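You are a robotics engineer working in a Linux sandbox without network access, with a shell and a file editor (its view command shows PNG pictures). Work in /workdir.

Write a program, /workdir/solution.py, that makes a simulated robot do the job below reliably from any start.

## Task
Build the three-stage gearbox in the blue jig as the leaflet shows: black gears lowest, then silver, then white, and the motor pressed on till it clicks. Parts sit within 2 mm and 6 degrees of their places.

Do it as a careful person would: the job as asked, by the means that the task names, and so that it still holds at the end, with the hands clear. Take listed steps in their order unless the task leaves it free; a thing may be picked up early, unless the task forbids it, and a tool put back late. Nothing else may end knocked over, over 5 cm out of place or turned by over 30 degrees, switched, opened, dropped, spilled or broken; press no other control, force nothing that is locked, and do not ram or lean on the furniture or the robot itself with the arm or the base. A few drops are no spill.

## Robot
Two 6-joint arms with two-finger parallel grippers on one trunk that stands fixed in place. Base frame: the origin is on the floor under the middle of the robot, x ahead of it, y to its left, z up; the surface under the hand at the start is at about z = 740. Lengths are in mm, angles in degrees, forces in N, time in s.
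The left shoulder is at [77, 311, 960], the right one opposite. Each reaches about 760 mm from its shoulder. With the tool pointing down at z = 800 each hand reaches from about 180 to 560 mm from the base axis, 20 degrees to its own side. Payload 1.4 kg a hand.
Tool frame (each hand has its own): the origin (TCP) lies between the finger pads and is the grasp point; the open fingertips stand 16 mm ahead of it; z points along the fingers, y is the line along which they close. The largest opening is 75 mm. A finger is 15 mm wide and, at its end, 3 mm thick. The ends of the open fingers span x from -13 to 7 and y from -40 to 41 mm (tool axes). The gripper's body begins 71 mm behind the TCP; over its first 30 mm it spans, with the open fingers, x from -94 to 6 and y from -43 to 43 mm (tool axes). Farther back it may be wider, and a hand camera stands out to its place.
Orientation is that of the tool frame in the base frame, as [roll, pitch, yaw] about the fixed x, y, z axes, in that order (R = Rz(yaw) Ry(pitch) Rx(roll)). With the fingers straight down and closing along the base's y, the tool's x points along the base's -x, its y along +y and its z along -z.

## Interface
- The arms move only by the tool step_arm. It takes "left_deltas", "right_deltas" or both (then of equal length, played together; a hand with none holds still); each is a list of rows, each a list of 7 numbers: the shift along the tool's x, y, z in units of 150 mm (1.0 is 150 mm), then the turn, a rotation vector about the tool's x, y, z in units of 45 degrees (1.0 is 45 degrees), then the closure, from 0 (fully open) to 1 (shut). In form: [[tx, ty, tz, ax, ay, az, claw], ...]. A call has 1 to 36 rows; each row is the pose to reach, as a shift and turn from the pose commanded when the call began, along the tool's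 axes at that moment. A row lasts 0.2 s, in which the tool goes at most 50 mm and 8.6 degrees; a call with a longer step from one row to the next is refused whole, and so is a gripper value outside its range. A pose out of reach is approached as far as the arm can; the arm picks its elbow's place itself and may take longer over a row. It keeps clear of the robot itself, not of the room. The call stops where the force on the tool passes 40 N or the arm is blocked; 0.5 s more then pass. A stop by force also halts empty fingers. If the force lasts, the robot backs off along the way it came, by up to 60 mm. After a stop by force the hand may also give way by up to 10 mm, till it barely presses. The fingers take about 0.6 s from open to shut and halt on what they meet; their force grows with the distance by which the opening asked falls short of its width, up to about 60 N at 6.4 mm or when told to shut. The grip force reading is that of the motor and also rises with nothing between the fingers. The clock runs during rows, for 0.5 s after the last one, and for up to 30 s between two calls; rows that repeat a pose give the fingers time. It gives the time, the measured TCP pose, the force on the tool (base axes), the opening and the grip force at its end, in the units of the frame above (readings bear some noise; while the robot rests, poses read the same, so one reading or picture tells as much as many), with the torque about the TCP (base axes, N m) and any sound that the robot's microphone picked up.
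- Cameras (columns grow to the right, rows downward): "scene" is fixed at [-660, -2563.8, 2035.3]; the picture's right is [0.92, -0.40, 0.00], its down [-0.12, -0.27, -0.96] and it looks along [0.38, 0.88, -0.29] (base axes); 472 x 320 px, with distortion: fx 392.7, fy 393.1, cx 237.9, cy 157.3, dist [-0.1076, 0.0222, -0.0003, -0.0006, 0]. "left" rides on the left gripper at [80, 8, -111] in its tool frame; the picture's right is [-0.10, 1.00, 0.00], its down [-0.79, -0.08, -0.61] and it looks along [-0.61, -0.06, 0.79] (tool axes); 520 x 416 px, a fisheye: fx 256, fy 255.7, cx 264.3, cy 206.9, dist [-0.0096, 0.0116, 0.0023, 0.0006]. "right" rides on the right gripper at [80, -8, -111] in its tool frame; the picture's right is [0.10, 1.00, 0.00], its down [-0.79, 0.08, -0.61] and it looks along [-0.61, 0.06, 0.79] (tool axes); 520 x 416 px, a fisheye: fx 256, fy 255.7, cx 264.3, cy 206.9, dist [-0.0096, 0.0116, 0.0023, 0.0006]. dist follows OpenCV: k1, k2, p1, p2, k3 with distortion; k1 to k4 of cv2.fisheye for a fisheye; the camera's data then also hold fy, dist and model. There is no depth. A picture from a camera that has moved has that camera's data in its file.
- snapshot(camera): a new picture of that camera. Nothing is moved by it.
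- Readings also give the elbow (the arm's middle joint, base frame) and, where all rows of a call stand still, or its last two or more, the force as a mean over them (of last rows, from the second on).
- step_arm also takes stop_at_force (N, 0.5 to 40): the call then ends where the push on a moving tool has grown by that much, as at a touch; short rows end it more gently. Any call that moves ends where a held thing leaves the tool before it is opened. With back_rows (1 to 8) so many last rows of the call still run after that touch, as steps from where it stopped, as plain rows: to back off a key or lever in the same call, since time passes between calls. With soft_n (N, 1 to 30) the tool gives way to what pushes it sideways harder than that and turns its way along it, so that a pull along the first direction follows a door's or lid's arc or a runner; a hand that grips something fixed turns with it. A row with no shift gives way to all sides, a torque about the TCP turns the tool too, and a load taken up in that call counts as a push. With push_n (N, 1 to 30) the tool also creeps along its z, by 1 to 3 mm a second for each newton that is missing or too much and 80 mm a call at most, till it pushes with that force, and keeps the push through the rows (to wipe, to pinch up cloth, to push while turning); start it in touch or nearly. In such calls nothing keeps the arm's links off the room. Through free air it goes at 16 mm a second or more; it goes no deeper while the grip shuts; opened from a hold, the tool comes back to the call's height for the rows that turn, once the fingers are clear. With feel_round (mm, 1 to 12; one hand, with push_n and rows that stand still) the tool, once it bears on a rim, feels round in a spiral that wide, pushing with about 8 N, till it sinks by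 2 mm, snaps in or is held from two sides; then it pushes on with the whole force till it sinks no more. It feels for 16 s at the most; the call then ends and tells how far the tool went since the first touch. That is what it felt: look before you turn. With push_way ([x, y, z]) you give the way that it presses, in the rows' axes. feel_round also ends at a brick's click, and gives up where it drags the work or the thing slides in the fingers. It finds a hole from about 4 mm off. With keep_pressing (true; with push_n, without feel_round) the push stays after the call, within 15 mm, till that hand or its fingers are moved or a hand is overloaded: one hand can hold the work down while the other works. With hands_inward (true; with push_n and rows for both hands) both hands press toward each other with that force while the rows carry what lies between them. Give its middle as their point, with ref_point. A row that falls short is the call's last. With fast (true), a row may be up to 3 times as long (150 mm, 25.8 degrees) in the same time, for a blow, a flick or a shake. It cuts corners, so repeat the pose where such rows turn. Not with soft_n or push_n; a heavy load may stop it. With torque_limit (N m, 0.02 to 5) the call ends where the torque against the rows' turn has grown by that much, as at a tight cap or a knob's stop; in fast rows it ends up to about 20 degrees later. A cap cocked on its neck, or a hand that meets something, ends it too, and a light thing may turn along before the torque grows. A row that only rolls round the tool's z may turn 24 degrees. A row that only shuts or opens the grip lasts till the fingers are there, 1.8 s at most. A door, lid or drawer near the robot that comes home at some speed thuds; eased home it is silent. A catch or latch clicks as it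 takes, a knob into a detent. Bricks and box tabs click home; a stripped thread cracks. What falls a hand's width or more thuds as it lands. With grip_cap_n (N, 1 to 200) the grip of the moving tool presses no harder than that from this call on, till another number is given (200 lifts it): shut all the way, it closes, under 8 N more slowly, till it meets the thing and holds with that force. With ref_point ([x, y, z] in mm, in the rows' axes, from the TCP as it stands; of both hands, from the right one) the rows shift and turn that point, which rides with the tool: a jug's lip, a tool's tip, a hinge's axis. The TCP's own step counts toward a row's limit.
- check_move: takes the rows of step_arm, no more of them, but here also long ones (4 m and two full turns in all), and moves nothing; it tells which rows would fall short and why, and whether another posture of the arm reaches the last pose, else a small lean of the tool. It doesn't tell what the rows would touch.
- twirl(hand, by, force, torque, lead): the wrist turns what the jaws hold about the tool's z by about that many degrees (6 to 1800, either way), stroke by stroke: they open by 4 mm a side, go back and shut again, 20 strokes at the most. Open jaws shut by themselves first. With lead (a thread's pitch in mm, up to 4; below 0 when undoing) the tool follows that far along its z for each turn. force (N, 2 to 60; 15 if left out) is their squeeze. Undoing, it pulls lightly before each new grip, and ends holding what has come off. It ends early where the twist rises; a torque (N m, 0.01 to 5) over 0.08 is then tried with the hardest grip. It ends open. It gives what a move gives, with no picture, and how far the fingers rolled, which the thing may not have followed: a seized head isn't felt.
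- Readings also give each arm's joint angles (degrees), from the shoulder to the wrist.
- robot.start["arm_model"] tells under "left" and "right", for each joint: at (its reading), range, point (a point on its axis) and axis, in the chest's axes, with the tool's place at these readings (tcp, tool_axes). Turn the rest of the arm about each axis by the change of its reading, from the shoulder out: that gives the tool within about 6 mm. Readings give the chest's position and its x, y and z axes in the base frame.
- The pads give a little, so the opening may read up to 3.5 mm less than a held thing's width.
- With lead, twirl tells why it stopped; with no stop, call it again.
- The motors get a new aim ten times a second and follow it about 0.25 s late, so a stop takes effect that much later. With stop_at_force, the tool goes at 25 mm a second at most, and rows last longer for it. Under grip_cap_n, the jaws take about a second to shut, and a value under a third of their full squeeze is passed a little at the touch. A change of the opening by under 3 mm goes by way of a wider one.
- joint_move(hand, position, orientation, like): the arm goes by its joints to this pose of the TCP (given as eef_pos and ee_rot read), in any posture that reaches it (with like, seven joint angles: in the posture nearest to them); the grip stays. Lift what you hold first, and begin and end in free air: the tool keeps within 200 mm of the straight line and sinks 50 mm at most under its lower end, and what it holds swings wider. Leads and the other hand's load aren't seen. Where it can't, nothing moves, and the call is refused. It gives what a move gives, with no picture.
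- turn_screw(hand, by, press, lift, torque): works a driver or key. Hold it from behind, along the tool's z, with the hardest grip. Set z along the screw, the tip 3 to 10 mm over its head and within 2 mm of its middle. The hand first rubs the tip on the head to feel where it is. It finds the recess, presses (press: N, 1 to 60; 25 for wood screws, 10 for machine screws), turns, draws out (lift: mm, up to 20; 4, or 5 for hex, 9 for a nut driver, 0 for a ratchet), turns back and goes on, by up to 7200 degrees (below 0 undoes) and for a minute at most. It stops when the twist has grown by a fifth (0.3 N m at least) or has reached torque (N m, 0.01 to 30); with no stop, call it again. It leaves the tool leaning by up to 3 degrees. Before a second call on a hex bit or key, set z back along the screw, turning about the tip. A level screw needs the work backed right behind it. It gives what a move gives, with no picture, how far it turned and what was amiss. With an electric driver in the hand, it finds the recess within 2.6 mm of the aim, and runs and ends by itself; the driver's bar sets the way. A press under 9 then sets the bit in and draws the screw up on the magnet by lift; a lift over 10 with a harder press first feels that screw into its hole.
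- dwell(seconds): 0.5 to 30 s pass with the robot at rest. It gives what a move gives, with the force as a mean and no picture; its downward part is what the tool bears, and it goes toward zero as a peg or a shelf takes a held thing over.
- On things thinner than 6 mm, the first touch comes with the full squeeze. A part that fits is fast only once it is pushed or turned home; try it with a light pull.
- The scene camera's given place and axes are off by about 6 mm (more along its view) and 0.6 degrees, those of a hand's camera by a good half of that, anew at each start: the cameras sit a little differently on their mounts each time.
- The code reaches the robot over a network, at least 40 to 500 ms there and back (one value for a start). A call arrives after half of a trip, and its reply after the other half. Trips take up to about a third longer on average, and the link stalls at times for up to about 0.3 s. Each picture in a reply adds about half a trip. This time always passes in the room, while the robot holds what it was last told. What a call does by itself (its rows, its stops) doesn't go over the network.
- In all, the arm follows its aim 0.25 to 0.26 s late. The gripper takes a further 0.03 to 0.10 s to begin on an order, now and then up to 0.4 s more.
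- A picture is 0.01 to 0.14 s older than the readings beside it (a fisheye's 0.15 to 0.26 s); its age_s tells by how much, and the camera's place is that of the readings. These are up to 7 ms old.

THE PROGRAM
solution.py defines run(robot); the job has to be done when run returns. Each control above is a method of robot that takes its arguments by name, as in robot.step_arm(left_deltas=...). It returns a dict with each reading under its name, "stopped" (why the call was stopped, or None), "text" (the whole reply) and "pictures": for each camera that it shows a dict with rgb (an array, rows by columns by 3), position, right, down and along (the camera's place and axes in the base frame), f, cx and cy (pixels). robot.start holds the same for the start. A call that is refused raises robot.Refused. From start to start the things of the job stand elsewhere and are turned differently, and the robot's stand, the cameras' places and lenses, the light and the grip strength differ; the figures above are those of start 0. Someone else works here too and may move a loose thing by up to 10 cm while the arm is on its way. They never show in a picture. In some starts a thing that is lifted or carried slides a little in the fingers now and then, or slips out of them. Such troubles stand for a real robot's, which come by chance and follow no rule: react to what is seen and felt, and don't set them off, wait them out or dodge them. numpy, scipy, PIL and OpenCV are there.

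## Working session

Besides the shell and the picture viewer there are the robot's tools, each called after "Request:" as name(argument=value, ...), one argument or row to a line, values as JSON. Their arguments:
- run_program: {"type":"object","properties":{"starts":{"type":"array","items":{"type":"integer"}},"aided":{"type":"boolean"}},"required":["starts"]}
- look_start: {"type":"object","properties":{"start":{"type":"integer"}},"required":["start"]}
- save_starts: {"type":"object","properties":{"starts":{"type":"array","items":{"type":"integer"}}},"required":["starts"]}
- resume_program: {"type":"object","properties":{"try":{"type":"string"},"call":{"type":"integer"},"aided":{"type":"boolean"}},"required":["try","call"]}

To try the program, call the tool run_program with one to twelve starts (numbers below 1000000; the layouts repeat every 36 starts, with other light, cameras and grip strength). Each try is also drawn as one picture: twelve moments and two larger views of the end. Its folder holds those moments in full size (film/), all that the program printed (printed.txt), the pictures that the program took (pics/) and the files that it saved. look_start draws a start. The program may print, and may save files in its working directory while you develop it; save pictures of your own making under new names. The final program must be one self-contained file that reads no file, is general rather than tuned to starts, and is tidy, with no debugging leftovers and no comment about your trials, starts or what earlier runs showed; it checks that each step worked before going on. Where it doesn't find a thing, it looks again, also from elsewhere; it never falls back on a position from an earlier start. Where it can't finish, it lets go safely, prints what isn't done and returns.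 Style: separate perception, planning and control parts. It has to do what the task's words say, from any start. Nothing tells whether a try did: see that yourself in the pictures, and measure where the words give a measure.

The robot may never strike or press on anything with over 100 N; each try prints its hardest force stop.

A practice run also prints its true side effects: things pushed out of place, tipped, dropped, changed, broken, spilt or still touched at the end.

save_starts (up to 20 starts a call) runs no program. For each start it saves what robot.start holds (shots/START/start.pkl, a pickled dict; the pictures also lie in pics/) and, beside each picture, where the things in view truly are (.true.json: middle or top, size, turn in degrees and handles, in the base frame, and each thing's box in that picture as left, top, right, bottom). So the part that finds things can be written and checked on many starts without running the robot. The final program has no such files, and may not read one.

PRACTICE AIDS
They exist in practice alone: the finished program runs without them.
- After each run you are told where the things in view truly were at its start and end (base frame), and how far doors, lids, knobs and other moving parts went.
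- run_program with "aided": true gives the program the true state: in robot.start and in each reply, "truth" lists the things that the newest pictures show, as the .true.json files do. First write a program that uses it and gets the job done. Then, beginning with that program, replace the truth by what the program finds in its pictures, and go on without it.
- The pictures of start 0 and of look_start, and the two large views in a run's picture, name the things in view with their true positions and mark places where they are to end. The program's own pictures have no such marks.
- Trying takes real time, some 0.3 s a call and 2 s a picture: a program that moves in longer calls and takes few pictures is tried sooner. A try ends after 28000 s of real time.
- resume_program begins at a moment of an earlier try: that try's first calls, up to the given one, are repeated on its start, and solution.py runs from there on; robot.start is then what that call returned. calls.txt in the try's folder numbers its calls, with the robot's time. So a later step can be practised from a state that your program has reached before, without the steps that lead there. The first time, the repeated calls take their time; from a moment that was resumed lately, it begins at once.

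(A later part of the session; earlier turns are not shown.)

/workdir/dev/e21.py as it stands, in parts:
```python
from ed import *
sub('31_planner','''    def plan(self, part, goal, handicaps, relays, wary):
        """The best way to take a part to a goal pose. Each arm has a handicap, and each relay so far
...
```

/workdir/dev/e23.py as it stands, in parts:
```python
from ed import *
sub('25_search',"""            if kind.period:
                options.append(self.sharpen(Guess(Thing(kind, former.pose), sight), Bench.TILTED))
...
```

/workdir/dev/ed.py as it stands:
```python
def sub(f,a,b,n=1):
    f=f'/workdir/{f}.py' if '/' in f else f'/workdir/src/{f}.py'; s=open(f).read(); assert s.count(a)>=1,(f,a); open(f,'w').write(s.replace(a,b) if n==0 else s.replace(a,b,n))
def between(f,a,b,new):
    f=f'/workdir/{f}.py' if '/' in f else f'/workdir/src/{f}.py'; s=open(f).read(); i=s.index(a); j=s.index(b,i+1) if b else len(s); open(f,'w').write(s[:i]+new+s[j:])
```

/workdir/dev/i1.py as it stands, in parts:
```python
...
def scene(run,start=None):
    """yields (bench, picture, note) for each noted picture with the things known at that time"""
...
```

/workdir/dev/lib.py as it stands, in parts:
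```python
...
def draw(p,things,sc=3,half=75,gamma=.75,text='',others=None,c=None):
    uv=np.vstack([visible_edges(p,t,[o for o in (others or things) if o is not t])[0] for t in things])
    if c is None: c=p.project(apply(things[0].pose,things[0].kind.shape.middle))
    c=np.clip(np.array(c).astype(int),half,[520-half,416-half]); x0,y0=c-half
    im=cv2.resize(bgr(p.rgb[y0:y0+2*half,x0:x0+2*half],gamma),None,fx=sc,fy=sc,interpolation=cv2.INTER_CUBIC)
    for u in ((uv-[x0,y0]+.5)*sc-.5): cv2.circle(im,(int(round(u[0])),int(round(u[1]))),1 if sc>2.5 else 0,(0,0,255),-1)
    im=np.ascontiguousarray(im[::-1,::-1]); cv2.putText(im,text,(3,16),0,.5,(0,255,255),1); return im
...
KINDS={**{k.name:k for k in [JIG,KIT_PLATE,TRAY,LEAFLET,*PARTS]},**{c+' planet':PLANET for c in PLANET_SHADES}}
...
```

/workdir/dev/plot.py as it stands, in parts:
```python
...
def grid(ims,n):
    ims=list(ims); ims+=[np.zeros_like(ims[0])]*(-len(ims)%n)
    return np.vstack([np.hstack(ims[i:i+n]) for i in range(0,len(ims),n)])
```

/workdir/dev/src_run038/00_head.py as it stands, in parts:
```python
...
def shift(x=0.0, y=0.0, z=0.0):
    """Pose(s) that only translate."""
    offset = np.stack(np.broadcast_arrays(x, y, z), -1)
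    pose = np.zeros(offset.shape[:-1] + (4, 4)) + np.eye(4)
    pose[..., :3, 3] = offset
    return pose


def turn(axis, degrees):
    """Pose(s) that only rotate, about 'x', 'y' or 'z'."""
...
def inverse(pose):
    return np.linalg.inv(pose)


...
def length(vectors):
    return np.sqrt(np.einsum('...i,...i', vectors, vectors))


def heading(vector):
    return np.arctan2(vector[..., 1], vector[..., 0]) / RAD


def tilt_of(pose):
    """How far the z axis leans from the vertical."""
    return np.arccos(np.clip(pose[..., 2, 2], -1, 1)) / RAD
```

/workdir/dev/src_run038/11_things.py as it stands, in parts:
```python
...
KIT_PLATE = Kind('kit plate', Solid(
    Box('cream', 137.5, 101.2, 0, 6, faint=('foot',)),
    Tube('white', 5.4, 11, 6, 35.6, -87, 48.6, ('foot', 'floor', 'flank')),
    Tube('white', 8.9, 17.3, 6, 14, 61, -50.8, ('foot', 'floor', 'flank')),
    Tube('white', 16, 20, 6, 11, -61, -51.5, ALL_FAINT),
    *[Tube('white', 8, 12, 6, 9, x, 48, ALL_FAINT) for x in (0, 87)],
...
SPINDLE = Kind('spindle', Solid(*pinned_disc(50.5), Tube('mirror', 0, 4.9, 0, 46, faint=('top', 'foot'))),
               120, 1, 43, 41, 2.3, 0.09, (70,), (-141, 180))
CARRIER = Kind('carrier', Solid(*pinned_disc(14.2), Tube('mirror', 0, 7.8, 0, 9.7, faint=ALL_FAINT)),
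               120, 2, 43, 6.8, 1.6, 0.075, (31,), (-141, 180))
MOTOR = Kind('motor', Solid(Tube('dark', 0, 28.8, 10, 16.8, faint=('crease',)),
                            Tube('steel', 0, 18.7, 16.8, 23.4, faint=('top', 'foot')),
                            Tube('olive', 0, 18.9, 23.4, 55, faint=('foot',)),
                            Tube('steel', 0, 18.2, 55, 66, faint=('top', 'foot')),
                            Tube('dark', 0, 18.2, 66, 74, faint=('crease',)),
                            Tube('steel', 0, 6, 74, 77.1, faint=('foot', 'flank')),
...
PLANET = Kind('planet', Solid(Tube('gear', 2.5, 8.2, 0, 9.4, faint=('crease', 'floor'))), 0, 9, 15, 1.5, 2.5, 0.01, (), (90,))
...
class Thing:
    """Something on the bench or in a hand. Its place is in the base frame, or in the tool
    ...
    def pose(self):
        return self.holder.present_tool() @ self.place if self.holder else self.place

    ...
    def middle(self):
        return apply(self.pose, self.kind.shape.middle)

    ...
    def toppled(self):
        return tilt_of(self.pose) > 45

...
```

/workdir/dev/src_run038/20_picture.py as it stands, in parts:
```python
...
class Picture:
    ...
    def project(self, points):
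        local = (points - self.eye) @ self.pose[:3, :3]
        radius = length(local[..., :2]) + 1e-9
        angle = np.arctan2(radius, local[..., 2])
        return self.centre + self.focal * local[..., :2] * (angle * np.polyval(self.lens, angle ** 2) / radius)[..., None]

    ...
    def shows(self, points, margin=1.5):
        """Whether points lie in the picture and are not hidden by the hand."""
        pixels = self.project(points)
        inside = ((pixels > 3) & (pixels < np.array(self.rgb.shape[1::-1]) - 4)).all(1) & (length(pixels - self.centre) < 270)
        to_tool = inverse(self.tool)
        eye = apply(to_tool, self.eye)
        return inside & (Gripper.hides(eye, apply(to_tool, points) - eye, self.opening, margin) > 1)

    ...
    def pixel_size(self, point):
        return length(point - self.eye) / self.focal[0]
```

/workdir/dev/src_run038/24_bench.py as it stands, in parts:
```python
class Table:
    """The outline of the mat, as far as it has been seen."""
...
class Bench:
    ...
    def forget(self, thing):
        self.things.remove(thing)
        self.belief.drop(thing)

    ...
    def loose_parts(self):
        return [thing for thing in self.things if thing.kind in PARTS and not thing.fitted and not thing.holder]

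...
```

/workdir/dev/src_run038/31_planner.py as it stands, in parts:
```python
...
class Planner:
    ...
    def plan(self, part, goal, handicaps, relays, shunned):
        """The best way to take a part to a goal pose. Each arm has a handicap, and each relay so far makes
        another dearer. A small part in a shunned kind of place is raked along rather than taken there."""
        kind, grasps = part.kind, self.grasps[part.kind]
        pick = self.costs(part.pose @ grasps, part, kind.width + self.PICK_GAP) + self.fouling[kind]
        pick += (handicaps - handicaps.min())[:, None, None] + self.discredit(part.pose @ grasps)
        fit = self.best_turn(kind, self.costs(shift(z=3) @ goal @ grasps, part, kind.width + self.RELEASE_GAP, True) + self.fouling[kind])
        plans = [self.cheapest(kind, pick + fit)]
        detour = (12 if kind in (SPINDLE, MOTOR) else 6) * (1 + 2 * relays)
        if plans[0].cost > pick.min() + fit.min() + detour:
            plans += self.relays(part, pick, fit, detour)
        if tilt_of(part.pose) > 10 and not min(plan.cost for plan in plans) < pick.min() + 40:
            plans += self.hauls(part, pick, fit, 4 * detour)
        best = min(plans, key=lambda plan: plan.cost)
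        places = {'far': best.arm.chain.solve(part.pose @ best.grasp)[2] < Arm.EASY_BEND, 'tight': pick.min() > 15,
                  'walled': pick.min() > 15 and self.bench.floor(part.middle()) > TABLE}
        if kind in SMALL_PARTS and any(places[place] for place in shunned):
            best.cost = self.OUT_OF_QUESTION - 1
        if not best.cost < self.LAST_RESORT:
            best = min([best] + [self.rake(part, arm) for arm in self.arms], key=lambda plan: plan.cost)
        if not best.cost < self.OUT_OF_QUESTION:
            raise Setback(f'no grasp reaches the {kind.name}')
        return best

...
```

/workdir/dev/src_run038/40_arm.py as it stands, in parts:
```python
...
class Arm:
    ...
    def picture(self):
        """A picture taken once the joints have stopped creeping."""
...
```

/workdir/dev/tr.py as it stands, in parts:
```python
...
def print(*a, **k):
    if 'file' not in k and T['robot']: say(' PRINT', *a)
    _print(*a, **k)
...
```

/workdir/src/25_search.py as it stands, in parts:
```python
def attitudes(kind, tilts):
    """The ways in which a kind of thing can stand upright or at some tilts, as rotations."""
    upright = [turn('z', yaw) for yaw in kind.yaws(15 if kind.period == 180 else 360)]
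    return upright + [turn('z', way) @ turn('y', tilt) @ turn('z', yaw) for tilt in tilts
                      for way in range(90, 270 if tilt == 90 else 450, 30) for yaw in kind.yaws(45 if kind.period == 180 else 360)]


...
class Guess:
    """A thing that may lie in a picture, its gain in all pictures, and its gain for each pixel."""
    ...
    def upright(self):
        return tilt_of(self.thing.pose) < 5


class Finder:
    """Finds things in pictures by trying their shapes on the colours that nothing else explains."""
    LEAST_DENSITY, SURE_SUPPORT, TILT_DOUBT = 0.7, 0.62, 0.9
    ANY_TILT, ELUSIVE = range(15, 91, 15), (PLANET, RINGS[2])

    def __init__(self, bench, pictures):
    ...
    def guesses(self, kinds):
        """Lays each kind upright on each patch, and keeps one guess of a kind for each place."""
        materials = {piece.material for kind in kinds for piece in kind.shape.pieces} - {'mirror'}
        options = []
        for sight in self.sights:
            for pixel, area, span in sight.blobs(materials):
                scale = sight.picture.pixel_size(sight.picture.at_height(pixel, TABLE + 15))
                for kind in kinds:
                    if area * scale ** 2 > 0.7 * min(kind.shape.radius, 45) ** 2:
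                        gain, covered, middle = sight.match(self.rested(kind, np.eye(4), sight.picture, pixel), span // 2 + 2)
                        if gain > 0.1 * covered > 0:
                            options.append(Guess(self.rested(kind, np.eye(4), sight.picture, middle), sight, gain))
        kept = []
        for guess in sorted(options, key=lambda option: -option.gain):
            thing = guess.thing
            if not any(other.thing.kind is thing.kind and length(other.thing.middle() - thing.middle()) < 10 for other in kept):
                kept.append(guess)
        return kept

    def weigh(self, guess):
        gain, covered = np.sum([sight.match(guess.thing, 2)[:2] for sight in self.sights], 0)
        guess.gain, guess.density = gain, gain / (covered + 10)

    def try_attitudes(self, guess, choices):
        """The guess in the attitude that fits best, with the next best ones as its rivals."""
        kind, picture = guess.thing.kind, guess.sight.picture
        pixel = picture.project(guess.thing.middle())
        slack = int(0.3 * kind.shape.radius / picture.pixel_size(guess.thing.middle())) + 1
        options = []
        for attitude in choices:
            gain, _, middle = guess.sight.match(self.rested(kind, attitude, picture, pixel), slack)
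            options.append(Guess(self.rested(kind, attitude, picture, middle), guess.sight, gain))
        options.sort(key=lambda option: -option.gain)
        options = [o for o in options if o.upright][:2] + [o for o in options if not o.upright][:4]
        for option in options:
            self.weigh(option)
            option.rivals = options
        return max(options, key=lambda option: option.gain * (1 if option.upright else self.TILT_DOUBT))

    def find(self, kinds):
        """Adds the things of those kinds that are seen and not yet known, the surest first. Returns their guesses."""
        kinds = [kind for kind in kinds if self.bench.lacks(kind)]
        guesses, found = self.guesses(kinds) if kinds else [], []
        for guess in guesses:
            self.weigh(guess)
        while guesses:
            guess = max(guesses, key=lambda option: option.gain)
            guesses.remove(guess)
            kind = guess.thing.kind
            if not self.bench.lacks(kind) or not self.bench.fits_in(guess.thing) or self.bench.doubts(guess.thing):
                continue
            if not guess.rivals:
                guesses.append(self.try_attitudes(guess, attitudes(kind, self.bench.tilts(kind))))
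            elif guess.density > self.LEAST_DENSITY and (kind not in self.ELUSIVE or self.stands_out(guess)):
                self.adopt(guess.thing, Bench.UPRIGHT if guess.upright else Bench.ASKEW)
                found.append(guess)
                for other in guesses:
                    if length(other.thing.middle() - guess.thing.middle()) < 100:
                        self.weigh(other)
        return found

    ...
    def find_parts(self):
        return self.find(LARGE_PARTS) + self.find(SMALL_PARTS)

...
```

```bash
cd /workdir/dev; cat /tmp/n38.txt; cat > i13.py <<'E'
"""i13.py RUN first last kindname x y: replay a survey; list guesses"""
from i1 import *
cv2.setNumThreads(1)
run,a,z,kind,xy=sys.argv[1],int(sys.argv[2]),int(sys.argv[3]),KINDS[sys.argv[4]],np.array([float(sys.argv[5]),float(sys.argv[6])])
S=[(n,m) for n,m in scene(run) if a<=n['call']+1<=z and n['tag']=='pictures']
ps=[m()[1] for n,m in S]; b=S[-1][1]()[0]
if not any(t.kind is KIT_PLATE for t in b.things): b=[m for n,m in scene(run) if n['tag']=='inspect'][0]()[0]
for t in b.loose_parts(): b.forget(t)
b.table=Table()
o=Finder.try_attitudes
def ta(s,g,c):
    r=o(s,g,c)
    if g.thing.kind is kind: print('  try',g.thing.middle(),'g%.0f d%.2f ->'%(g.gain,g.density),r.thing.middle(),'t%.0f g%.0f d%.2f'%(tilt_of(r.thing.pose),r.gain,r.density))
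    return r
Finder.try_attitudes=ta
F=Finder(b,ps); print([ (g.thing.middle().round(),round(float(g.gain))) for g in F.guesses([kind]) if length(g.thing.middle()[:2]-xy)<45]); t0=time.time(); G=F.find_parts(); print(time.time()-t0)
for g in G:
    if g.thing.kind is kind or length(g.thing.middle()[:2]-xy)<45: print(g.thing.kind.name,g.thing.middle(),'t%.0f g%.0f d%.2f'%(tilt_of(g.thing.pose),g.gain,g.density))
ims=[]; pt=np.r_[xy,755]
for p in ps:
    if length(pt-p.eye)<520 and p.shows(pt[None],8)[0]: ims.append(draw(p,[g.thing for g in G if length(g.thing.middle()[:2]-xy)<45] or [Thing(PLANET,shift(z=-1000))],2.5,48,1,c=p.project(pt),text='%d'%(p.call+1)))
cv2.imwrite('/workdir/view/%s.png'%os.environ.get('O','a'),grid(ims[:8],8))
E
O=a python3 i13.py 038_start221 263 315 spindle 425 -53; O=b python3 i13.py 038_start233 0 45 spindle 668 320;  O=c python3 i13.py 038_start221 175 236 spindle 338 236; python3 -c "
import cv2,numpy as np
I=[cv2.imread('/workdir/view/%s.png'%k) for k in 'abc']; w=max(i.shape[1] for i in I)
cv2.imwrite('/workdir/view/a.png',np.vstack([np.pad(i,((0,0),(0,w-i.shape[1]),(0,0))) for i in I]))"
```

```text
038_start225 17 18 [] [array([ 354., -354.])]
038_start221 18 18 [] [array([ 489., -431.])]
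038_start226 18 18 [] [array([ 295., -478.])]
038_start227 17 18 [] [array([ 324., -399.])]
038_start230 17 18 [] [array([ 276., -355.])]
038_start231 17 18 [] [array([372., -18.])]
038_start233 18 18 [] [array([ 361., -423.])]
038_start235 17 18 [] [array([ 266., -335.])]
038_start241 18 18 [] [array([ 397., -264.])]
[(array([428., -17., 770.]), 2155), (array([417., -29., 770.]), 1142), (array([416., -13., 770.]), 385), (array([421., -55., 770.]), 233)]
  try [402.83 336.98 769.5 ] g2175 d1.06 -> [417.24 346.46 754.69] t70 g3057 d1.73
2.554359197616577
carrier [427.95 -34.3  753.75] t31 g8005 d1.30
spindle [417.24 346.46 754.69] t70 g3057 d1.73
planet [426.22 -66.48 744.7 ] t0 g1676 d2.11
planet [430.07 -10.73 744.7 ] t0 g900 d2.17
[(array([673., 320., 770.]), 1667)]
  try [349.06 426.15 769.5 ] g3297 d1.55 -> [349.06 426.15 769.5 ] t0 g3297 d1.55
7.142285108566284
spindle [349.06 426.15 769.5 ] t0 g3297 d1.55
[(array([318., 257., 770.]), 1665), (array([322., 248., 770.]), 966)]
  try [588.67 -97.22 769.5 ] g544 d0.26 -> [609.45 -90.91 754.69] t70 g1876 d1.07
2.7293171882629395
carrier [326.94 242.82 751.35] t0 g8180 d1.34
spindle [609.45 -90.91 754.69] t70 g1876 d1.07
planet [357.89 223.11 744.7 ] t0 g1476 d1.84
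```

View /workdir/view/a.png

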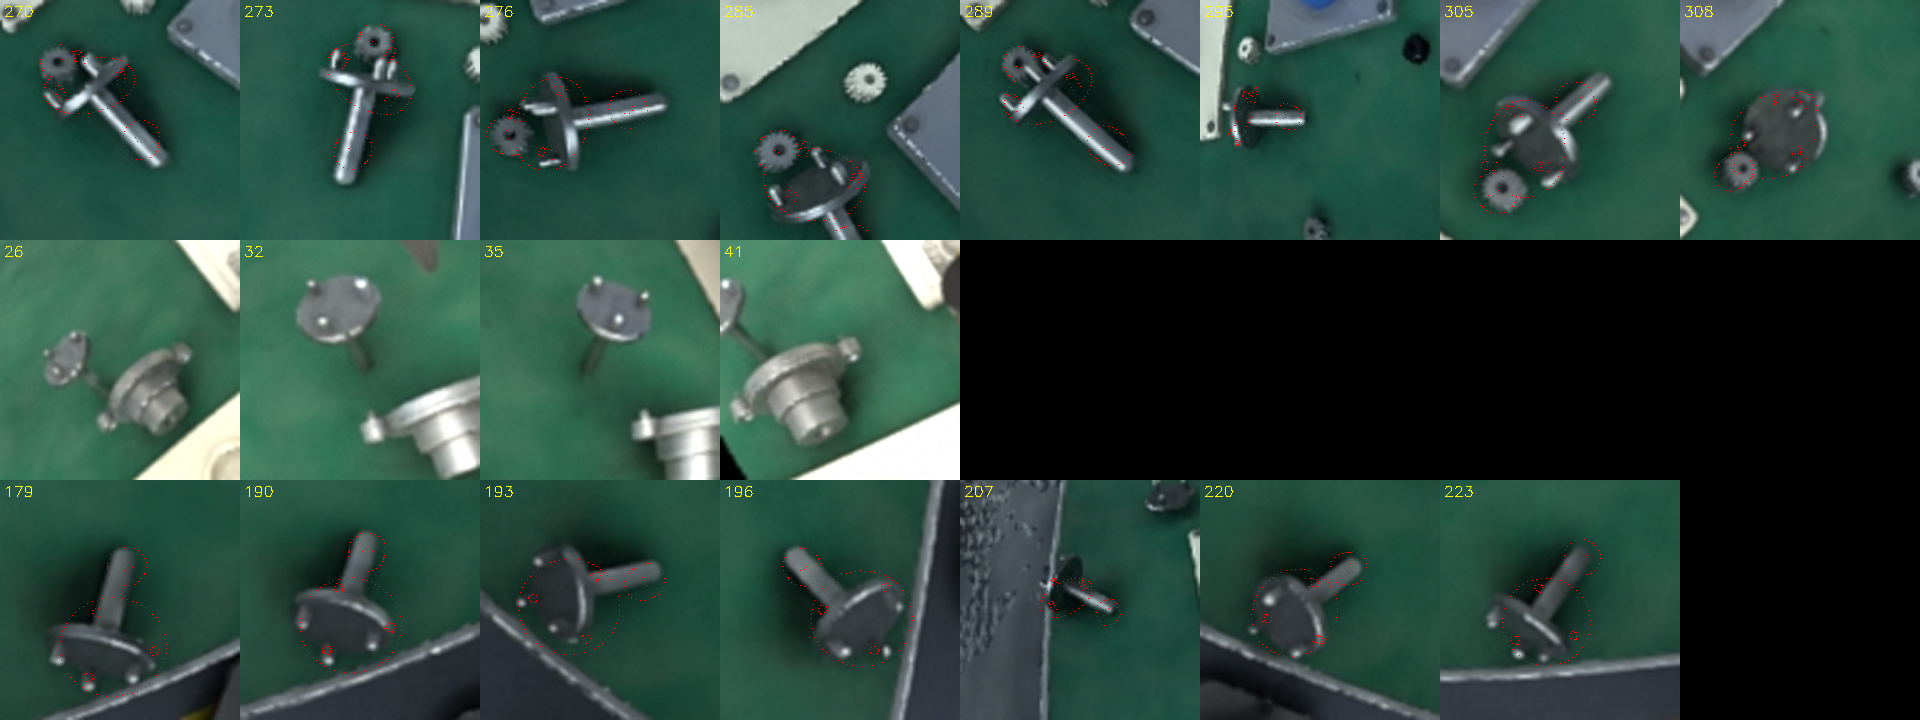

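```bash
cd /workdir/dev; cat > e24.py <<'E'
from ed import *
sub('25_search',"""            guess = max(guesses, key=lambda option: option.gain)
            guesses.remove""","""            guess = max(guesses, key=lambda option: option.promise)
            guesses.remove""")
sub('25_search',"""        return tilt_of(self.thing.pose) < 5

""","""        return tilt_of(self.thing.pose) < 5

    @property
    def promise(self):
        \"\"\"The gain that it may reach. A part that can topple may fit far better once that is tried.\"\"\"
        return self.gain * (4 if max(self.thing.kind.tilts, default=0) > 45 and not self.rivals else 1)

""")
sub('31_planner',"detour = (12 if kind in (SPINDLE, MOTOR) else 6) * (1 + 2 * relays)","detour = {SPINDLE: 24, MOTOR: 12}.get(kind, 6) * (1 + 2 * relays)")
E
python3 e24.py; O=a python3 i13.py 038_start221 263 315 spindle 425 -53 | grep -v try;  O=c python3 i13.py 038_start221 175 236 spindle 338 236| grep -v try; cat /tmp/n38.txt | tail -3; grep "plan \|GONE\|SURVEY\|PRINT\|== \|see \|held\|take\|STOP" ../runs/038_start233/trace.txt | cut -c1-170 | awk '$1>=384' | grep -v "BAD\|GONE cover\|plan cover 1\." | head -90
```

```text
[(array([428., -17., 770.]), 2155), (array([417., -29., 770.]), 1142), (array([416., -13., 770.]), 385), (array([421., -55., 770.]), 233)]
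2.6524298191070557
carrier [427.95 -34.3  753.75] t31 g8005 d1.30
spindle [417.24 346.46 754.69] t70 g3057 d1.73
planet [426.22 -66.48 744.7 ] t0 g1676 d2.11
planet [430.07 -10.73 744.7 ] t0 g900 d2.17
[(array([318., 257., 770.]), 1665), (array([322., 248., 770.]), 966)]
4.403418064117432
carrier [326.94 242.82 751.35] t0 g8180 d1.34
spindle [609.45 -90.91 754.69] t70 g1876 d1.07
planet [357.89 223.11 744.7 ] t0 g1476 d1.84
038_start243 18 18 [] [array([ 249., -198.])]
038_start247 18 18 [] [array([ 365., -300.])]
038_start251 17 18 [] [array([ 221., -143.])]
 384   plan cover 0.99 [481.  388.7 769.1] yaw -150.0 tilt 62.0 left pitch 45 cost 11.7  
 396  SURVEY
 437   plan cover 0.93 [447.2 330.9 746. ] yaw 165.0 tilt 0.0 left pitch 15 cost 0.4  
 443   plan cover 0.43 [608.2 271.4 740. ] yaw 90.0 tilt 0.0 left pitch 22 cost 3.3  
 446      see inspect cover 0.61/0  [590.9 269.9 753.4] yaw 156.3 tilt 52.9 TRUE ge [605.0, 272.0] z721 yaw 111 tilt 62
 446   plan cover 0.76 [590.9 269.9 753.4] yaw 156.3 tilt 52.9 left pitch 36 cost 58.5 RELAY [665.8 345.6 753.4] yaw -113.7 tilt 52.9 
 456     take cover tips 17.6
 460      held cover 0.52/17 0.52 SLID [ 1.   0.6 -0.3 -6.   1.7 -0.5] [666.6 344.8 778.8] yaw -115.2 tilt 57.9 TRUE ge [661.0, 358.0] z740 yaw -151 tilt 62
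 464   plan cover 0.76 [664.8 343.  753.4] yaw -113.7 tilt 52.9 left pitch 33 cost 17.0  
 467      see inspect cover 0.91/0  [663.  341.9 756.7] yaw -150.9 tilt 61.6 TRUE ge [657.0, 357.0] z721 yaw -151 tilt 62
 467   plan cover 0.32 [663.  341.9 756.7] yaw -150.9 tilt 61.6 left pitch 33 cost 14.1  
 472  PRINT The cover is tried again: it is not under the hand.
 477   plan cover 0.35 [668.5 346.2 754.2] yaw -145.1 tilt 62.0 left pitch 45 cost 16.9  
 480      see inspect cover 0.94/0  [660.7 342.1 754.4] yaw -148.9 tilt 61.5 TRUE ge [650.0, 352.0] z719 yaw -149 tilt 61
 480   plan cover 0.36 [660.7 342.1 754.4] yaw -148.9 tilt 61.5 left pitch 61 cost 22.1  
 484  PRINT The cover is tried again: it is not under the hand.
 489   plan cover 0.23 [669.8 343.5 753.1] yaw -150.0 tilt 62.0 left pitch 34 cost 36.9  
 492      see inspect cover 0.94/0  [664.4 343.7 756.7] yaw -151.5 tilt 61.6 TRUE ge [659.0, 356.0] z720 yaw -152 tilt 62
 492   plan cover 0.20 [664.4 343.7 756.7] yaw -151.5 tilt 61.6 left pitch 25 cost 18.0 RELAY [ 380. -280.  740.] yaw 70.0 tilt 0.0 
 505  PRINT The cover is tried again: the fingers did not close on it.
 510   plan cover 0.26 [658.8 360.2 740. ] yaw 15.0 tilt 0.0 left pitch 36 cost 37.4  
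 513      see inspect cover 0.93/8  [672.1 343.5 754.5] yaw -154.4 tilt 60.9 TRUE ge [664.0, 354.0] z719 yaw -155 tilt 61
 513   plan cover 0.30 [672.1 343.5 754.5] yaw -154.4 tilt 60.9 left pitch 41 cost 24.9  
 517      see pick cover 0.87/35  [672.5 343.1 754.9] yaw -154.6 tilt 61.4 TRUE ge [665.0, 355.0] z721 yaw -154 tilt 62
 521     take cover tips 11.7
 525      see insert jig 0.87/9 
 525      held cover 0.92/7 0.92  [ 0.3  0.3 -0.7  1.1  0.5  1.1] [472.4  47.8 802.8] yaw 90.9 tilt 1.7 TRUE ge [473.0, 48.0] z801 yaw 91 tilt 2
 528      see hover jig 0.81/2 
 528      held cover 0.86/1 0.88  [-0.1  0.1 -0.1  0.2  0.3  0.1] [477.3  48.3 780.9] yaw 90.0 tilt 0.2 TRUE ge [477.0, 49.0] z780 yaw 90 tilt 0
 547      see has_gone_home jig 0.86/5 
 547 == STEP 2 bearing clock 891 cpu 189 []
 547   plan bearing 0.04 [ 288.8 -320.9  740. ] yaw 0.0 tilt 0.0 right pitch 22 cost 2.7  
 551      see inspect bearing 0.94/0  [ 289.5 -321.2  740. ] yaw 0.0 tilt 0.0 TRUE ba [292.0, -322.0] z740 yaw -118 tilt 0
 551   plan bearing 0.12 [ 289.5 -321.2  740. ] yaw 0.0 tilt 0.0 right pitch 22 cost 2.7  
 554      see pick bearing 0.88/1  [ 289.5 -321.1  740. ] yaw -0.0 tilt 0.0 TRUE ba [292.0, -322.0] z740 yaw -118 tilt 0
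 567     take bearing tips 3.0
 571      see insert jig 0.87/10 
 571      see insert cover 0.83/3 
 571      held bearing 0.88/1 0.85  [ 0.5  0.5  0.1  0.4 -0.5 -0. ] [472.5  51.2 814.9] yaw 90.4 tilt 0.7 TRUE ba [472.0, 53.0] z814 yaw -28 tilt 0
 575      see hover jig 0.89/12 
 575      see hover cover 0.81/3 
 575      held bearing 0.88/1 0.87  [ 0.1  0.1 -0.1  0.3 -0.5 -0. ] [478.4  48.3 801.1] yaw 88.8 tilt 1.1 TRUE ba [478.0, 51.0] z800 yaw -30 tilt 1
 584      see has_gone_home jig 0.89/3 
 584      see has_gone_home cover 0.84/1 
 584 == STEP 3 spindle clock 1213 cpu 191 []
 584   plan spindle 0.93 [382.4 363.  746. ] yaw 0.0 tilt 0.0 left pitch 15 cost 0.5  
 591   GONE spindle [382.45 362.96 775.5 ] TRUE ou [699.0, 327.0] z723 yaw -161 tilt 69
 591   plan spindle 0.00 [362.2 425.2 740. ] yaw 0.0 tilt 0.0 left pitch 15 cost 0.6  
 600   GONE spindle [362.22 425.16 769.5 ] TRUE ou [699.0, 327.0] z723 yaw -161 tilt 69
 600   plan spindle 0.77 [446.1 362.7 746. ] yaw 0.0 tilt 0.0 left pitch 15 cost 0.5  
 606   GONE spindle [446.12 362.69 775.5 ] TRUE ou [699.0, 327.0] z723 yaw -161 tilt 69
 606   plan spindle 0.00 [685.7 329.8 740. ] yaw 0.0 tilt 0.0 left pitch 42 cost 9.5  
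 609      see inspect spindle 0.89/1  [668.4 323.5 746. ] yaw -3.4 tilt 70.4 TRUE ou [699.0, 327.0] z723 yaw -161 tilt 69
 609   plan spindle -0.31 [668.4 323.5 746. ] yaw -3.4 tilt 70.4 left pitch 45 cost 100.3  RAKE
 619   plan spindle -0.27 [673.9 325.5 744.6] yaw -0.0 tilt 70.0 left pitch 48 cost 100.5  RAKE
 622      see inspect spindle 0.82/1  [664.6 321.5 743.1] yaw -58.9 tilt 68.0 TRUE ou [699.0, 326.0] z721 yaw -148 tilt 69
 622   plan spindle -0.37 [664.6 321.5 743.1] yaw -58.9 tilt 68.0 left pitch 48 cost 100.5  RAKE
 632   plan spindle 0.00 [670.4 326.6 744.6] yaw -0.0 tilt 70.0 left pitch 45 cost 100.5  RAKE
 635      see inspect spindle 0.73/2  [661.6 321.9 743.4] yaw -48.5 tilt 66.6 TRUE ou [697.0, 325.0] z720 yaw -140 tilt 70
 635   plan spindle -0.37 [661.6 321.9 743.4] yaw -48.5 tilt 66.6 left pitch 45 cost 100.4  RAKE
 646   plan spindle 0.01 [672.2 326.1 744.6] yaw -0.0 tilt 70.0 left pitch 48 cost 100.5  RAKE
 649      see inspect spindle 0.92/2  [667.3 321.8 743.7] yaw -54.3 tilt 69.0 TRUE ou [696.0, 324.0] z720 yaw -140 tilt 70
 649   plan spindle -0.38 [667.3 321.8 743.7] yaw -54.3 tilt 69.0 left pitch 48 cost 100.5  RAKE
 658   plan spindle 0.08 [657.7 324.8 744.6] yaw -0.0 tilt 70.0 left pitch 45 cost 100.2  RAKE
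 661      see inspect spindle 0.92/0  [652.7 322.8 745.5] yaw 77.4 tilt 71.3 TRUE ou [683.0, 323.0] z720 yaw -144 tilt 70
 661   plan spindle -0.37 [652.7 322.8 745.5] yaw 77.4 tilt 71.3 left pitch 45 cost 100.2  RAKE
 672   plan spindle 0.02 [654.7 325.9 744.6] yaw -0.0 tilt 70.0 left pitch 42 cost 100.1  RAKE
 675      see inspect spindle 0.92/1  [650.3 322.  746. ] yaw 74.8 tilt 71.7 TRUE ou [681.0, 323.0] z720 yaw -144 tilt 70
 675   plan spindle -0.31 [650.3 322.  746. ] yaw 74.8 tilt 71.7 left pitch 45 cost 100.2  RAKE
 692   plan spindle 0.89 [475.6 280.3 746. ] yaw 0.0 tilt 0.0 left pitch 15 cost 0.3  
 698   GONE spindle [475.6  280.31 775.5 ] TRUE ou [679.0, 322.0] z720 yaw -143 tilt 70
 698   plan spindle 0.91 [522.4 385.4 746. ] yaw 0.0 tilt 0.0 left pitch 15 cost 0.5  
 704   GONE spindle [522.38 385.42 775.5 ] TRUE ou [679.0, 322.0] z720 yaw -143 tilt 70
 704   plan spindle 0.91 [475.6 322.8 746. ] yaw 0.0 tilt 0.0 left pitch 15 cost 0.4  
 713   GONE spindle [475.62 322.8  775.5 ] TRUE ou [679.0, 322.0] z720 yaw -143 tilt 70
 713   plan spindle 0.07 [656.7 325.8 744.6] yaw -0.0 tilt 70.0 left pitch 42 cost 100.2  RAKE
 716      see inspect spindle 0.91/0  [649.1 321.3 745.3] yaw 78.5 tilt 71.3 TRUE ou [679.0, 322.0] z720 yaw -143 tilt 70
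 716   plan spindle -0.32 [649.1 321.3 745.3] yaw 78.5 tilt 71.3 left pitch 45 cost 100.2  RAKE
 732  PRINT The spindle is tried again: it could not be taken.
 732   plan spindle 1.00 [502.5 315.4 746. ] yaw 0.0 tilt 0.0 left pitch 15 cost 0.4  
 738   GONE spindle [502.55 315.35 775.5 ] TRUE ou [661.0, 320.0] z720 yaw -142 tilt 70
 738   plan spindle 0.06 [637.3 323.4 744.6] yaw -0.0 tilt 70.0 left pitch 39 cost 100.0  RAKE
 741      see inspect spindle 0.86/0  [631.6 318.9 745.5] yaw -20.3 tilt 72.0 TRUE ou [661.0, 320.0] z720 yaw -142 tilt 70
 741   plan spindle -0.33 [631.6 318.9 745.5] yaw -20.3 tilt 72.0 left pitch 39 cost 100.0  RAKE
 752   plan spindle 0.98 [543.6 221.3 746. ] yaw 0.0 tilt 0.0 left pitch 15 cost 0.3  
 758   GONE spindle [543.6  221.33 775.5 ] TRUE ou [658.0, 320.0] z720 yaw -142 tilt 70
 758   plan spindle 0.94 [525.5 297.7 746. ] yaw 0.0 tilt 0.0 left pitch 15 cost 0.4  
 764   GONE spindle [525.49 297.67 775.5 ] TRUE ou [658.0, 320.0] z720 yaw -142 tilt 70
 764   plan spindle 0.16 [635.3 322.1 744.6] yaw -0.0 tilt 70.0 left pitch 39 cost 100.0  RAKE
 767      see inspect spindle 0.87/1  [628.1 318.  746.2] yaw -11.8 tilt 72.5 TRUE ou [658.0, 320.0] z720 yaw -142 tilt 70
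```

```bash
cd /workdir/dev; O=a python3 i13.py 038_start221 263 315 spindle 425 -53 ;  O=c python3 i13.py 038_start221 175 236 spindle 338 236; cat > i14.py <<'E'
from i1 import *
run='038_start221'
for a,z,pose in((263,315,None),(175,236,None)):
    S=[(n,m) for n,m in scene(run) if a<=n['call']+1<=z and n['tag']=='pictures']
    ps=[m()[1] for n,m in S]; b=S[-1][1]()[0]
    for t in b.loose_parts(): b.forget(t)
    b.table=Table(); F=Finder(b,ps); xy=(425,-53) if a>200 else (338,236)
    for kind in (SPINDLE,CARRIER):
      for g in F.guesses([kind]):
        if length(g.thing.middle()[:2]-xy)<45:
            F.weigh(g); r=F.try_attitudes(g,attitudes(kind,kind.tilts)); print(kind.name,g.thing.middle(),'%.0f'%g.gain,g.sight.picture.call,'->',[(tuple(o.thing.middle().round()),round(tilt_of(o.thing.pose)),round(heading(o.thing.pose[:3,2])),round(float(o.gain)),round(float(o.density),2)) for o in r.rivals][2:5])
E
python3 i14.py | sed 's/np.float64//g'
```

```text
[(array([428., -17., 770.]), 2155), (array([417., -29., 770.]), 1142), (array([416., -13., 770.]), 385), (array([421., -55., 770.]), 233)]
  try [583.04 -94.03 769.5 ] g2645 d0.64 -> [600.87 -99.16 754.69] t70 g3551 d1.29
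  try [402.83 336.98 769.5 ] g2175 d1.06 -> [417.24 346.46 754.69] t70 g3057 d1.73
2.5524680614471436
carrier [427.95 -34.3  753.75] t31 g8005 d1.30
spindle [417.24 346.46 754.69] t70 g3057 d1.73
planet [426.22 -66.48 744.7 ] t0 g1676 d2.11
planet [430.07 -10.73 744.7 ] t0 g900 d2.17
[(array([318., 257., 770.]), 1665), (array([322., 248., 770.]), 966)]
  try [406.53 333.36 769.5 ] g8742 d1.40 -> [406.53 333.36 769.5 ] t0 g8742 d1.40
  try [402.54 344.54 769.5 ] g7612 d1.26 -> [402.54 344.54 769.5 ] t0 g7612 d1.26
  try [322.43 246.87 769.5 ] g6353 d0.89 -> [322.43 246.87 769.5 ] t0 g6353 d0.89
  try [318.87 256.47 769.5 ] g4913 d0.77 -> [310.14 255.68 754.69] t70 g6637 d2.20
  try [588.67 -97.22 769.5 ] g544 d0.26 -> [609.45 -90.91 754.69] t70 g1876 d1.07
3.602708578109741
carrier [326.94 242.82 751.35] t0 g8180 d1.34
spindle [609.45 -90.91 754.69] t70 g1876 d1.07
planet [357.89 223.11 744.7 ] t0 g1476 d1.84
spindle [427.54 -16.83 769.5 ] -9490 307 -> [(((423.0), (-37.0), (755.0)), 70, 60, -654, -0.15), (((418.0), (-31.0), (755.0)), 70, 30, 224, 0.06), (((431.0), (-35.0), (755.0)), 70, 120, 695, 0.13)]
spindle [416.79 -28.52 769.5 ] -1567 304 -> [(((428.0), (-26.0), (755.0)), 70, -120, 2088, 0.32), (((432.0), (-33.0), (755.0)), 70, 150, 2545, 0.44), (((428.0), (-26.0), (755.0)), 70, -90, 2662, 0.45)]
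spindle [416.46 -13.29 769.5 ] -11795 298 -> [(((429.0), (-31.0), (755.0)), 70, -120, 1433, 0.22), (((428.0), (-33.0), (755.0)), 70, 180, -1824, -0.28), (((426.0), (-41.0), (755.0)), 70, 90, 417, 0.09)]
spindle [421.09 -55.36 769.5 ] -6333 278 -> [(((426.0), (-54.0), (755.0)), 70, 60, 1277, 0.3), (((435.0), (-42.0), (755.0)), 70, 120, 1911, 0.36), (((426.0), (-48.0), (755.0)), 70, -60, -4736, -0.9)]
carrier [425.69 -45.62 751.35] 4137 307 -> [(((426.0), (-44.0), (754.0)), 31, 60, 5884, 0.91), (((426.0), (-44.0), (754.0)), 31, 120, 5439, 0.77), (((426.0), (-44.0), (754.0)), 31, 30, 5817, 0.93)]
carrier [428.55 -29.4  751.35] 6013 284 -> [(((428.0), (-32.0), (754.0)), 31, 30, 7818, 1.31), (((430.0), (-35.0), (754.0)), 31, 90, 7490, 1.17), (((427.0), (-33.0), (754.0)), 31, 0, 7733, 1.27)]
spindle [318.11 257.24 769.5 ] 4335 219 -> [(((312.0), (251.0), (755.0)), 70, 0, 5015, 1.66), (((315.0), (243.0), (755.0)), 70, 60, 3337, 1.03), (((309.0), (256.0), (755.0)), 70, -30, 6667, 2.23)]
spindle [322.31 247.61 769.5 ] 6409 178 -> [(((321.0), (246.0), (755.0)), 70, 0, 3584, 1.12), (((324.0), (255.0), (755.0)), 70, -90, 2931, 0.77), (((316.0), (243.0), (755.0)), 70, 60, 3345, 0.96)]
carrier [326.77 242.55 751.35] 8083 195 -> [(((327.0), (243.0), (754.0)), 31, -30, 8693, 1.58), (((326.0), (243.0), (754.0)), 31, -90, 8240, 1.54), (((327.0), (243.0), (754.0)), 31, 120, 8685, 1.52)]
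carrier [322.88 252.55 751.35] 7082 222 -> [(((324.0), (252.0), (754.0)), 31, 150, 7930, 1.45), (((323.0), (248.0), (754.0)), 31, 90, 8426, 1.67), (((325.0), (250.0), (754.0)), 31, 180, 8205, 1.45)]
```

```bash
cd /workdir/dev; cat ../src/22_edges.py | sed -n 60,136p; cat > e25.py <<'E'
from ed import *
sub('25_search',"""        slack = int(0.3 * kind.shape.radius / picture.pixel_size(guess.thing.middle())) + 1
        options = []
        for attitude in choices:
            gain,""","""        options = []
        for attitude in choices:
            span = kind.shape.radius + kind.shape.height * (tilt_of(attitude) > 45)
            slack = int(0.3 * span / picture.pixel_size(guess.thing.middle())) + 1
            gain,""")
sub('25_search',"""        for option in options:
            self.weigh(option)
            option.rivals = options
""","""        for option in options:
            self.weigh(option)
            option.rivals = options
            if option.thing.toppled() and kind.period:
                self.polish(option)
""")
sub('25_search',"""    def find(self, kinds):""","""    def polish(self, guess):
        \"\"\"Turns and shifts a toppled guess over its floor for as long as it fits the pictures better.\"\"\"
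        for step in (12, 6):
            for move in (turn('z', step), turn('z', -step), *shift(*step / 3 * np.array([[1, -1, 0, 0], [0, 0, 1, -1]]))):
                about = shift(*guess.thing.middle())
                moved = Guess(Thing(guess.thing.kind, about @ move @ inverse(about) @ guess.thing.pose), guess.sight)
                self.weigh(moved)
                if moved.gain > guess.gain:
                    guess.thing, guess.gain, guess.density = moved.thing, moved.gain, moved.density

    def find(self, kinds):""")
E
python3 e25.py; time python3 i14.py | sed 's/np.float64//g'
```

```text
@dataclass
class Fit:
    """What a picture tells of a thing's twist, relative to the camera, from its expected pose.
    Its support is the share of the count points on its outline that lie on edges."""
    LEAST_SUPPORT, MOST_SURPRISE = 0.45, 40
    pose: np.ndarray
    measured: np.ndarray = None
    noise: np.ndarray = None
    support: float = 0.0
    count: int = 0
    surprise: float = np.inf

    @property
    def good(self):
        return self.support > self.LEAST_SUPPORT and self.surprise < self.MOST_SURPRISE

    @property
    def fair(self):
        """Good, or faint but just where expected, as a dark thing is in a shadow."""
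        return self.good or self.support > 0.28 and self.surprise < 6

    def surprise_under(self, prior):
        return self.measured @ np.linalg.solve(prior + self.noise, self.measured)


def fit_edges(picture, thing, prior, others=()):
    """Fits a thing's outline to a picture; prior is the covariance of its twist."""
    twist = coarse_twist(picture, thing, others, prior)
    prior_weight = inverse(prior)
    for spread in (3, 2, 1.5, 1.2, 1, 1):
        pixels, normals, jacobian = visible_edges(picture, Thing(thing.kind, nudged(thing.pose, twist)), others)
        if len(pixels) < 12:
            return Fit(thing.pose)
        spread = min(spread, 1 + 2 * np.sqrt((jacobian @ prior * jacobian).sum(1).mean()))
        offsets, strength = nearest_edges(picture, pixels, normals, spread)
        wanted = offsets + jacobian @ twist
        for _ in range(3):
            miss = wanted - jacobian @ twist
            weight = np.minimum(strength / 6, 1) / (1 + (miss / (0.45 * spread)) ** 2) / 0.6 ** 2
            information, pull = jacobian.T * weight @ jacobian, jacobian.T * weight @ wanted
            twist = np.linalg.solve(information + prior_weight, pull)
    pose, radius = nudged(thing.pose, twist), thing.kind.shape.radius
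    ray = apply(pose, thing.kind.shape.middle) - picture.eye
    bias = np.diag([.12 ** 2] * 3 + [max(8 / radius, 400 / radius ** 2) ** 2] * 3)
    bias[:3, :3] += np.outer(ray, ray) * (EDGE_BIAS / radius) ** 2
    noise = inverse(information + 1e-5 * np.eye(6))
    measured = noise @ (pull + 1e-5 * twist)
    fit = Fit(pose, measured, noise + bias, np.mean((abs(miss) < 0.8) * np.minimum(strength / 3, 1)), len(pixels))
    fit.surprise = fit.surprise_under(prior)
    return fit


def ear_yaw(picture, thing, others):
    """The turn about its axis that lays a housing part's ears on the picture's edges."""
    def support(yaw):
        pixels, normals, jacobian = visible_edges(picture, Thing(thing.kind, thing.pose @ turn('z', yaw)), others)
        ear = abs(jacobian[:, 3:] @ thing.pose[:3, 2]) > 1e-3
        if not ear.any():
            return 0
        offsets, strength = nearest_edges(picture, pixels[ear], normals[ear], 1.2)
        return np.sum(np.exp(-(offsets / 1.5) ** 2) * np.sqrt(np.minimum(strength / 8, 1)) - 0.4)

    return max(range(-90, 90, 3), key=support)


def pin_yaw(picture, disc):
    """The turn about its axis that lays a disc's three pins on the picture's small spots."""
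    level = np.log(picture.rgb.mean(2) + 15)
    size = int(3.2 / picture.pixel_size(disc.middle())) * 2 + 3
    spots = cv2.morphologyEx(level, cv2.MORPH_TOPHAT, cv2.getStructuringElement(cv2.MORPH_ELLIPSE, (size, size)))
    spots += cv2.morphologyEx(level, cv2.MORPH_BLACKHAT, cv2.getStructuringElement(cv2.MORPH_ELLIPSE, (size, size)))
    heights = disc.kind.shape.height - np.array([0, 1, 2, 4, 6])
    yaws = np.arange(-60, 300, 3)
    points = np.einsum('aij,hj->ahi', (disc.pose @ turn('z', yaws))[:, :3], np.array([(PIN_CIRCLE, 0, z, 1) for z in heights]))
    strength = cv2.remap(cv2.GaussianBlur(spots, (0, 0), 0.7), np.float32(picture.project(points)), None, cv2.INTER_LINEAR)
    return yaws[np.sqrt(strength).mean(1).reshape(3, -1).sum(0).argmax()]
spindle [427.54 -16.83 769.5 ] -9490 307 -> [(((422.0), (-54.0), (755.0)), 70, 78, 5773, 1.18), (((429.0), (-54.0), (755.0)), 70, 102, 6155, 1.16), (((416.0), (-40.0), (755.0)), 70, 36, 928, 0.22)]
spindle [416.79 -28.52 769.5 ] -1567 304 -> [(((443.0), (-37.0), (755.0)), 70, 174, 5918, 0.98), (((441.0), (-38.0), (755.0)), 70, 168, 5729, 0.94), (((442.0), (-31.0), (755.0)), 70, -168, 4558, 0.74)]
spindle [416.46 -13.29 769.5 ] -11795 298 -> [(((431.0), (-56.0), (755.0)), 70, 102, 6094, 1.15), (((442.0), (-45.0), (755.0)), 70, 156, 4567, 0.77), (((442.0), (-38.0), (755.0)), 70, 174, 5930, 0.97)]
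spindle [421.09 -55.36 769.5 ] -6333 278 -> [(((436.0), (-22.0), (755.0)), 70, -126, 3892, 0.62), (((443.0), (-32.0), (755.0)), 70, -168, 4576, 0.75), (((422.0), (-56.0), (755.0)), 70, 78, 5776, 1.17)]
carrier [425.69 -45.62 751.35] 4137 307 -> [(((426.0), (-44.0), (754.0)), 31, 60, 5884, 0.91), (((426.0), (-44.0), (754.0)), 31, 120, 5439, 0.77), (((426.0), (-44.0), (754.0)), 31, 30, 5817, 0.93)]
carrier [428.55 -29.4  751.35] 6013 284 -> [(((428.0), (-32.0), (754.0)), 31, 30, 7818, 1.31), (((430.0), (-35.0), (754.0)), 31, 90, 7490, 1.17), (((427.0), (-33.0), (754.0)), 31, 0, 7733, 1.27)]
spindle [318.11 257.24 769.5 ] 4335 219 -> [(((318.0), (232.0), (755.0)), 70, 48, 6034, 1.64), (((338.0), (235.0), (755.0)), 70, 138, 9151, 1.93), (((318.0), (229.0), (755.0)), 70, 72, 4706, 1.23)]
spindle [322.31 247.61 769.5 ] 6409 178 -> [(((321.0), (237.0), (755.0)), 70, 36, 5672, 1.6), (((318.0), (232.0), (755.0)), 70, 48, 6033, 1.65), (((344.0), (258.0), (755.0)), 70, -132, 4701, 1.02)]
carrier [326.77 242.55 751.35] 8083 195 -> [(((327.0), (243.0), (754.0)), 31, -30, 8693, 1.58), (((326.0), (243.0), (754.0)), 31, -90, 8240, 1.54), (((327.0), (243.0), (754.0)), 31, 120, 8685, 1.52)]
carrier [322.88 252.55 751.35] 7082 222 -> [(((324.0), (252.0), (754.0)), 31, 150, 7930, 1.45), (((323.0), (248.0), (754.0)), 31, 90, 8426, 1.67), (((325.0), (250.0), (754.0)), 31, 180, 8205, 1.45)]
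real	0m11.430s
user	0m10.946s
sys	0m0.535s
```

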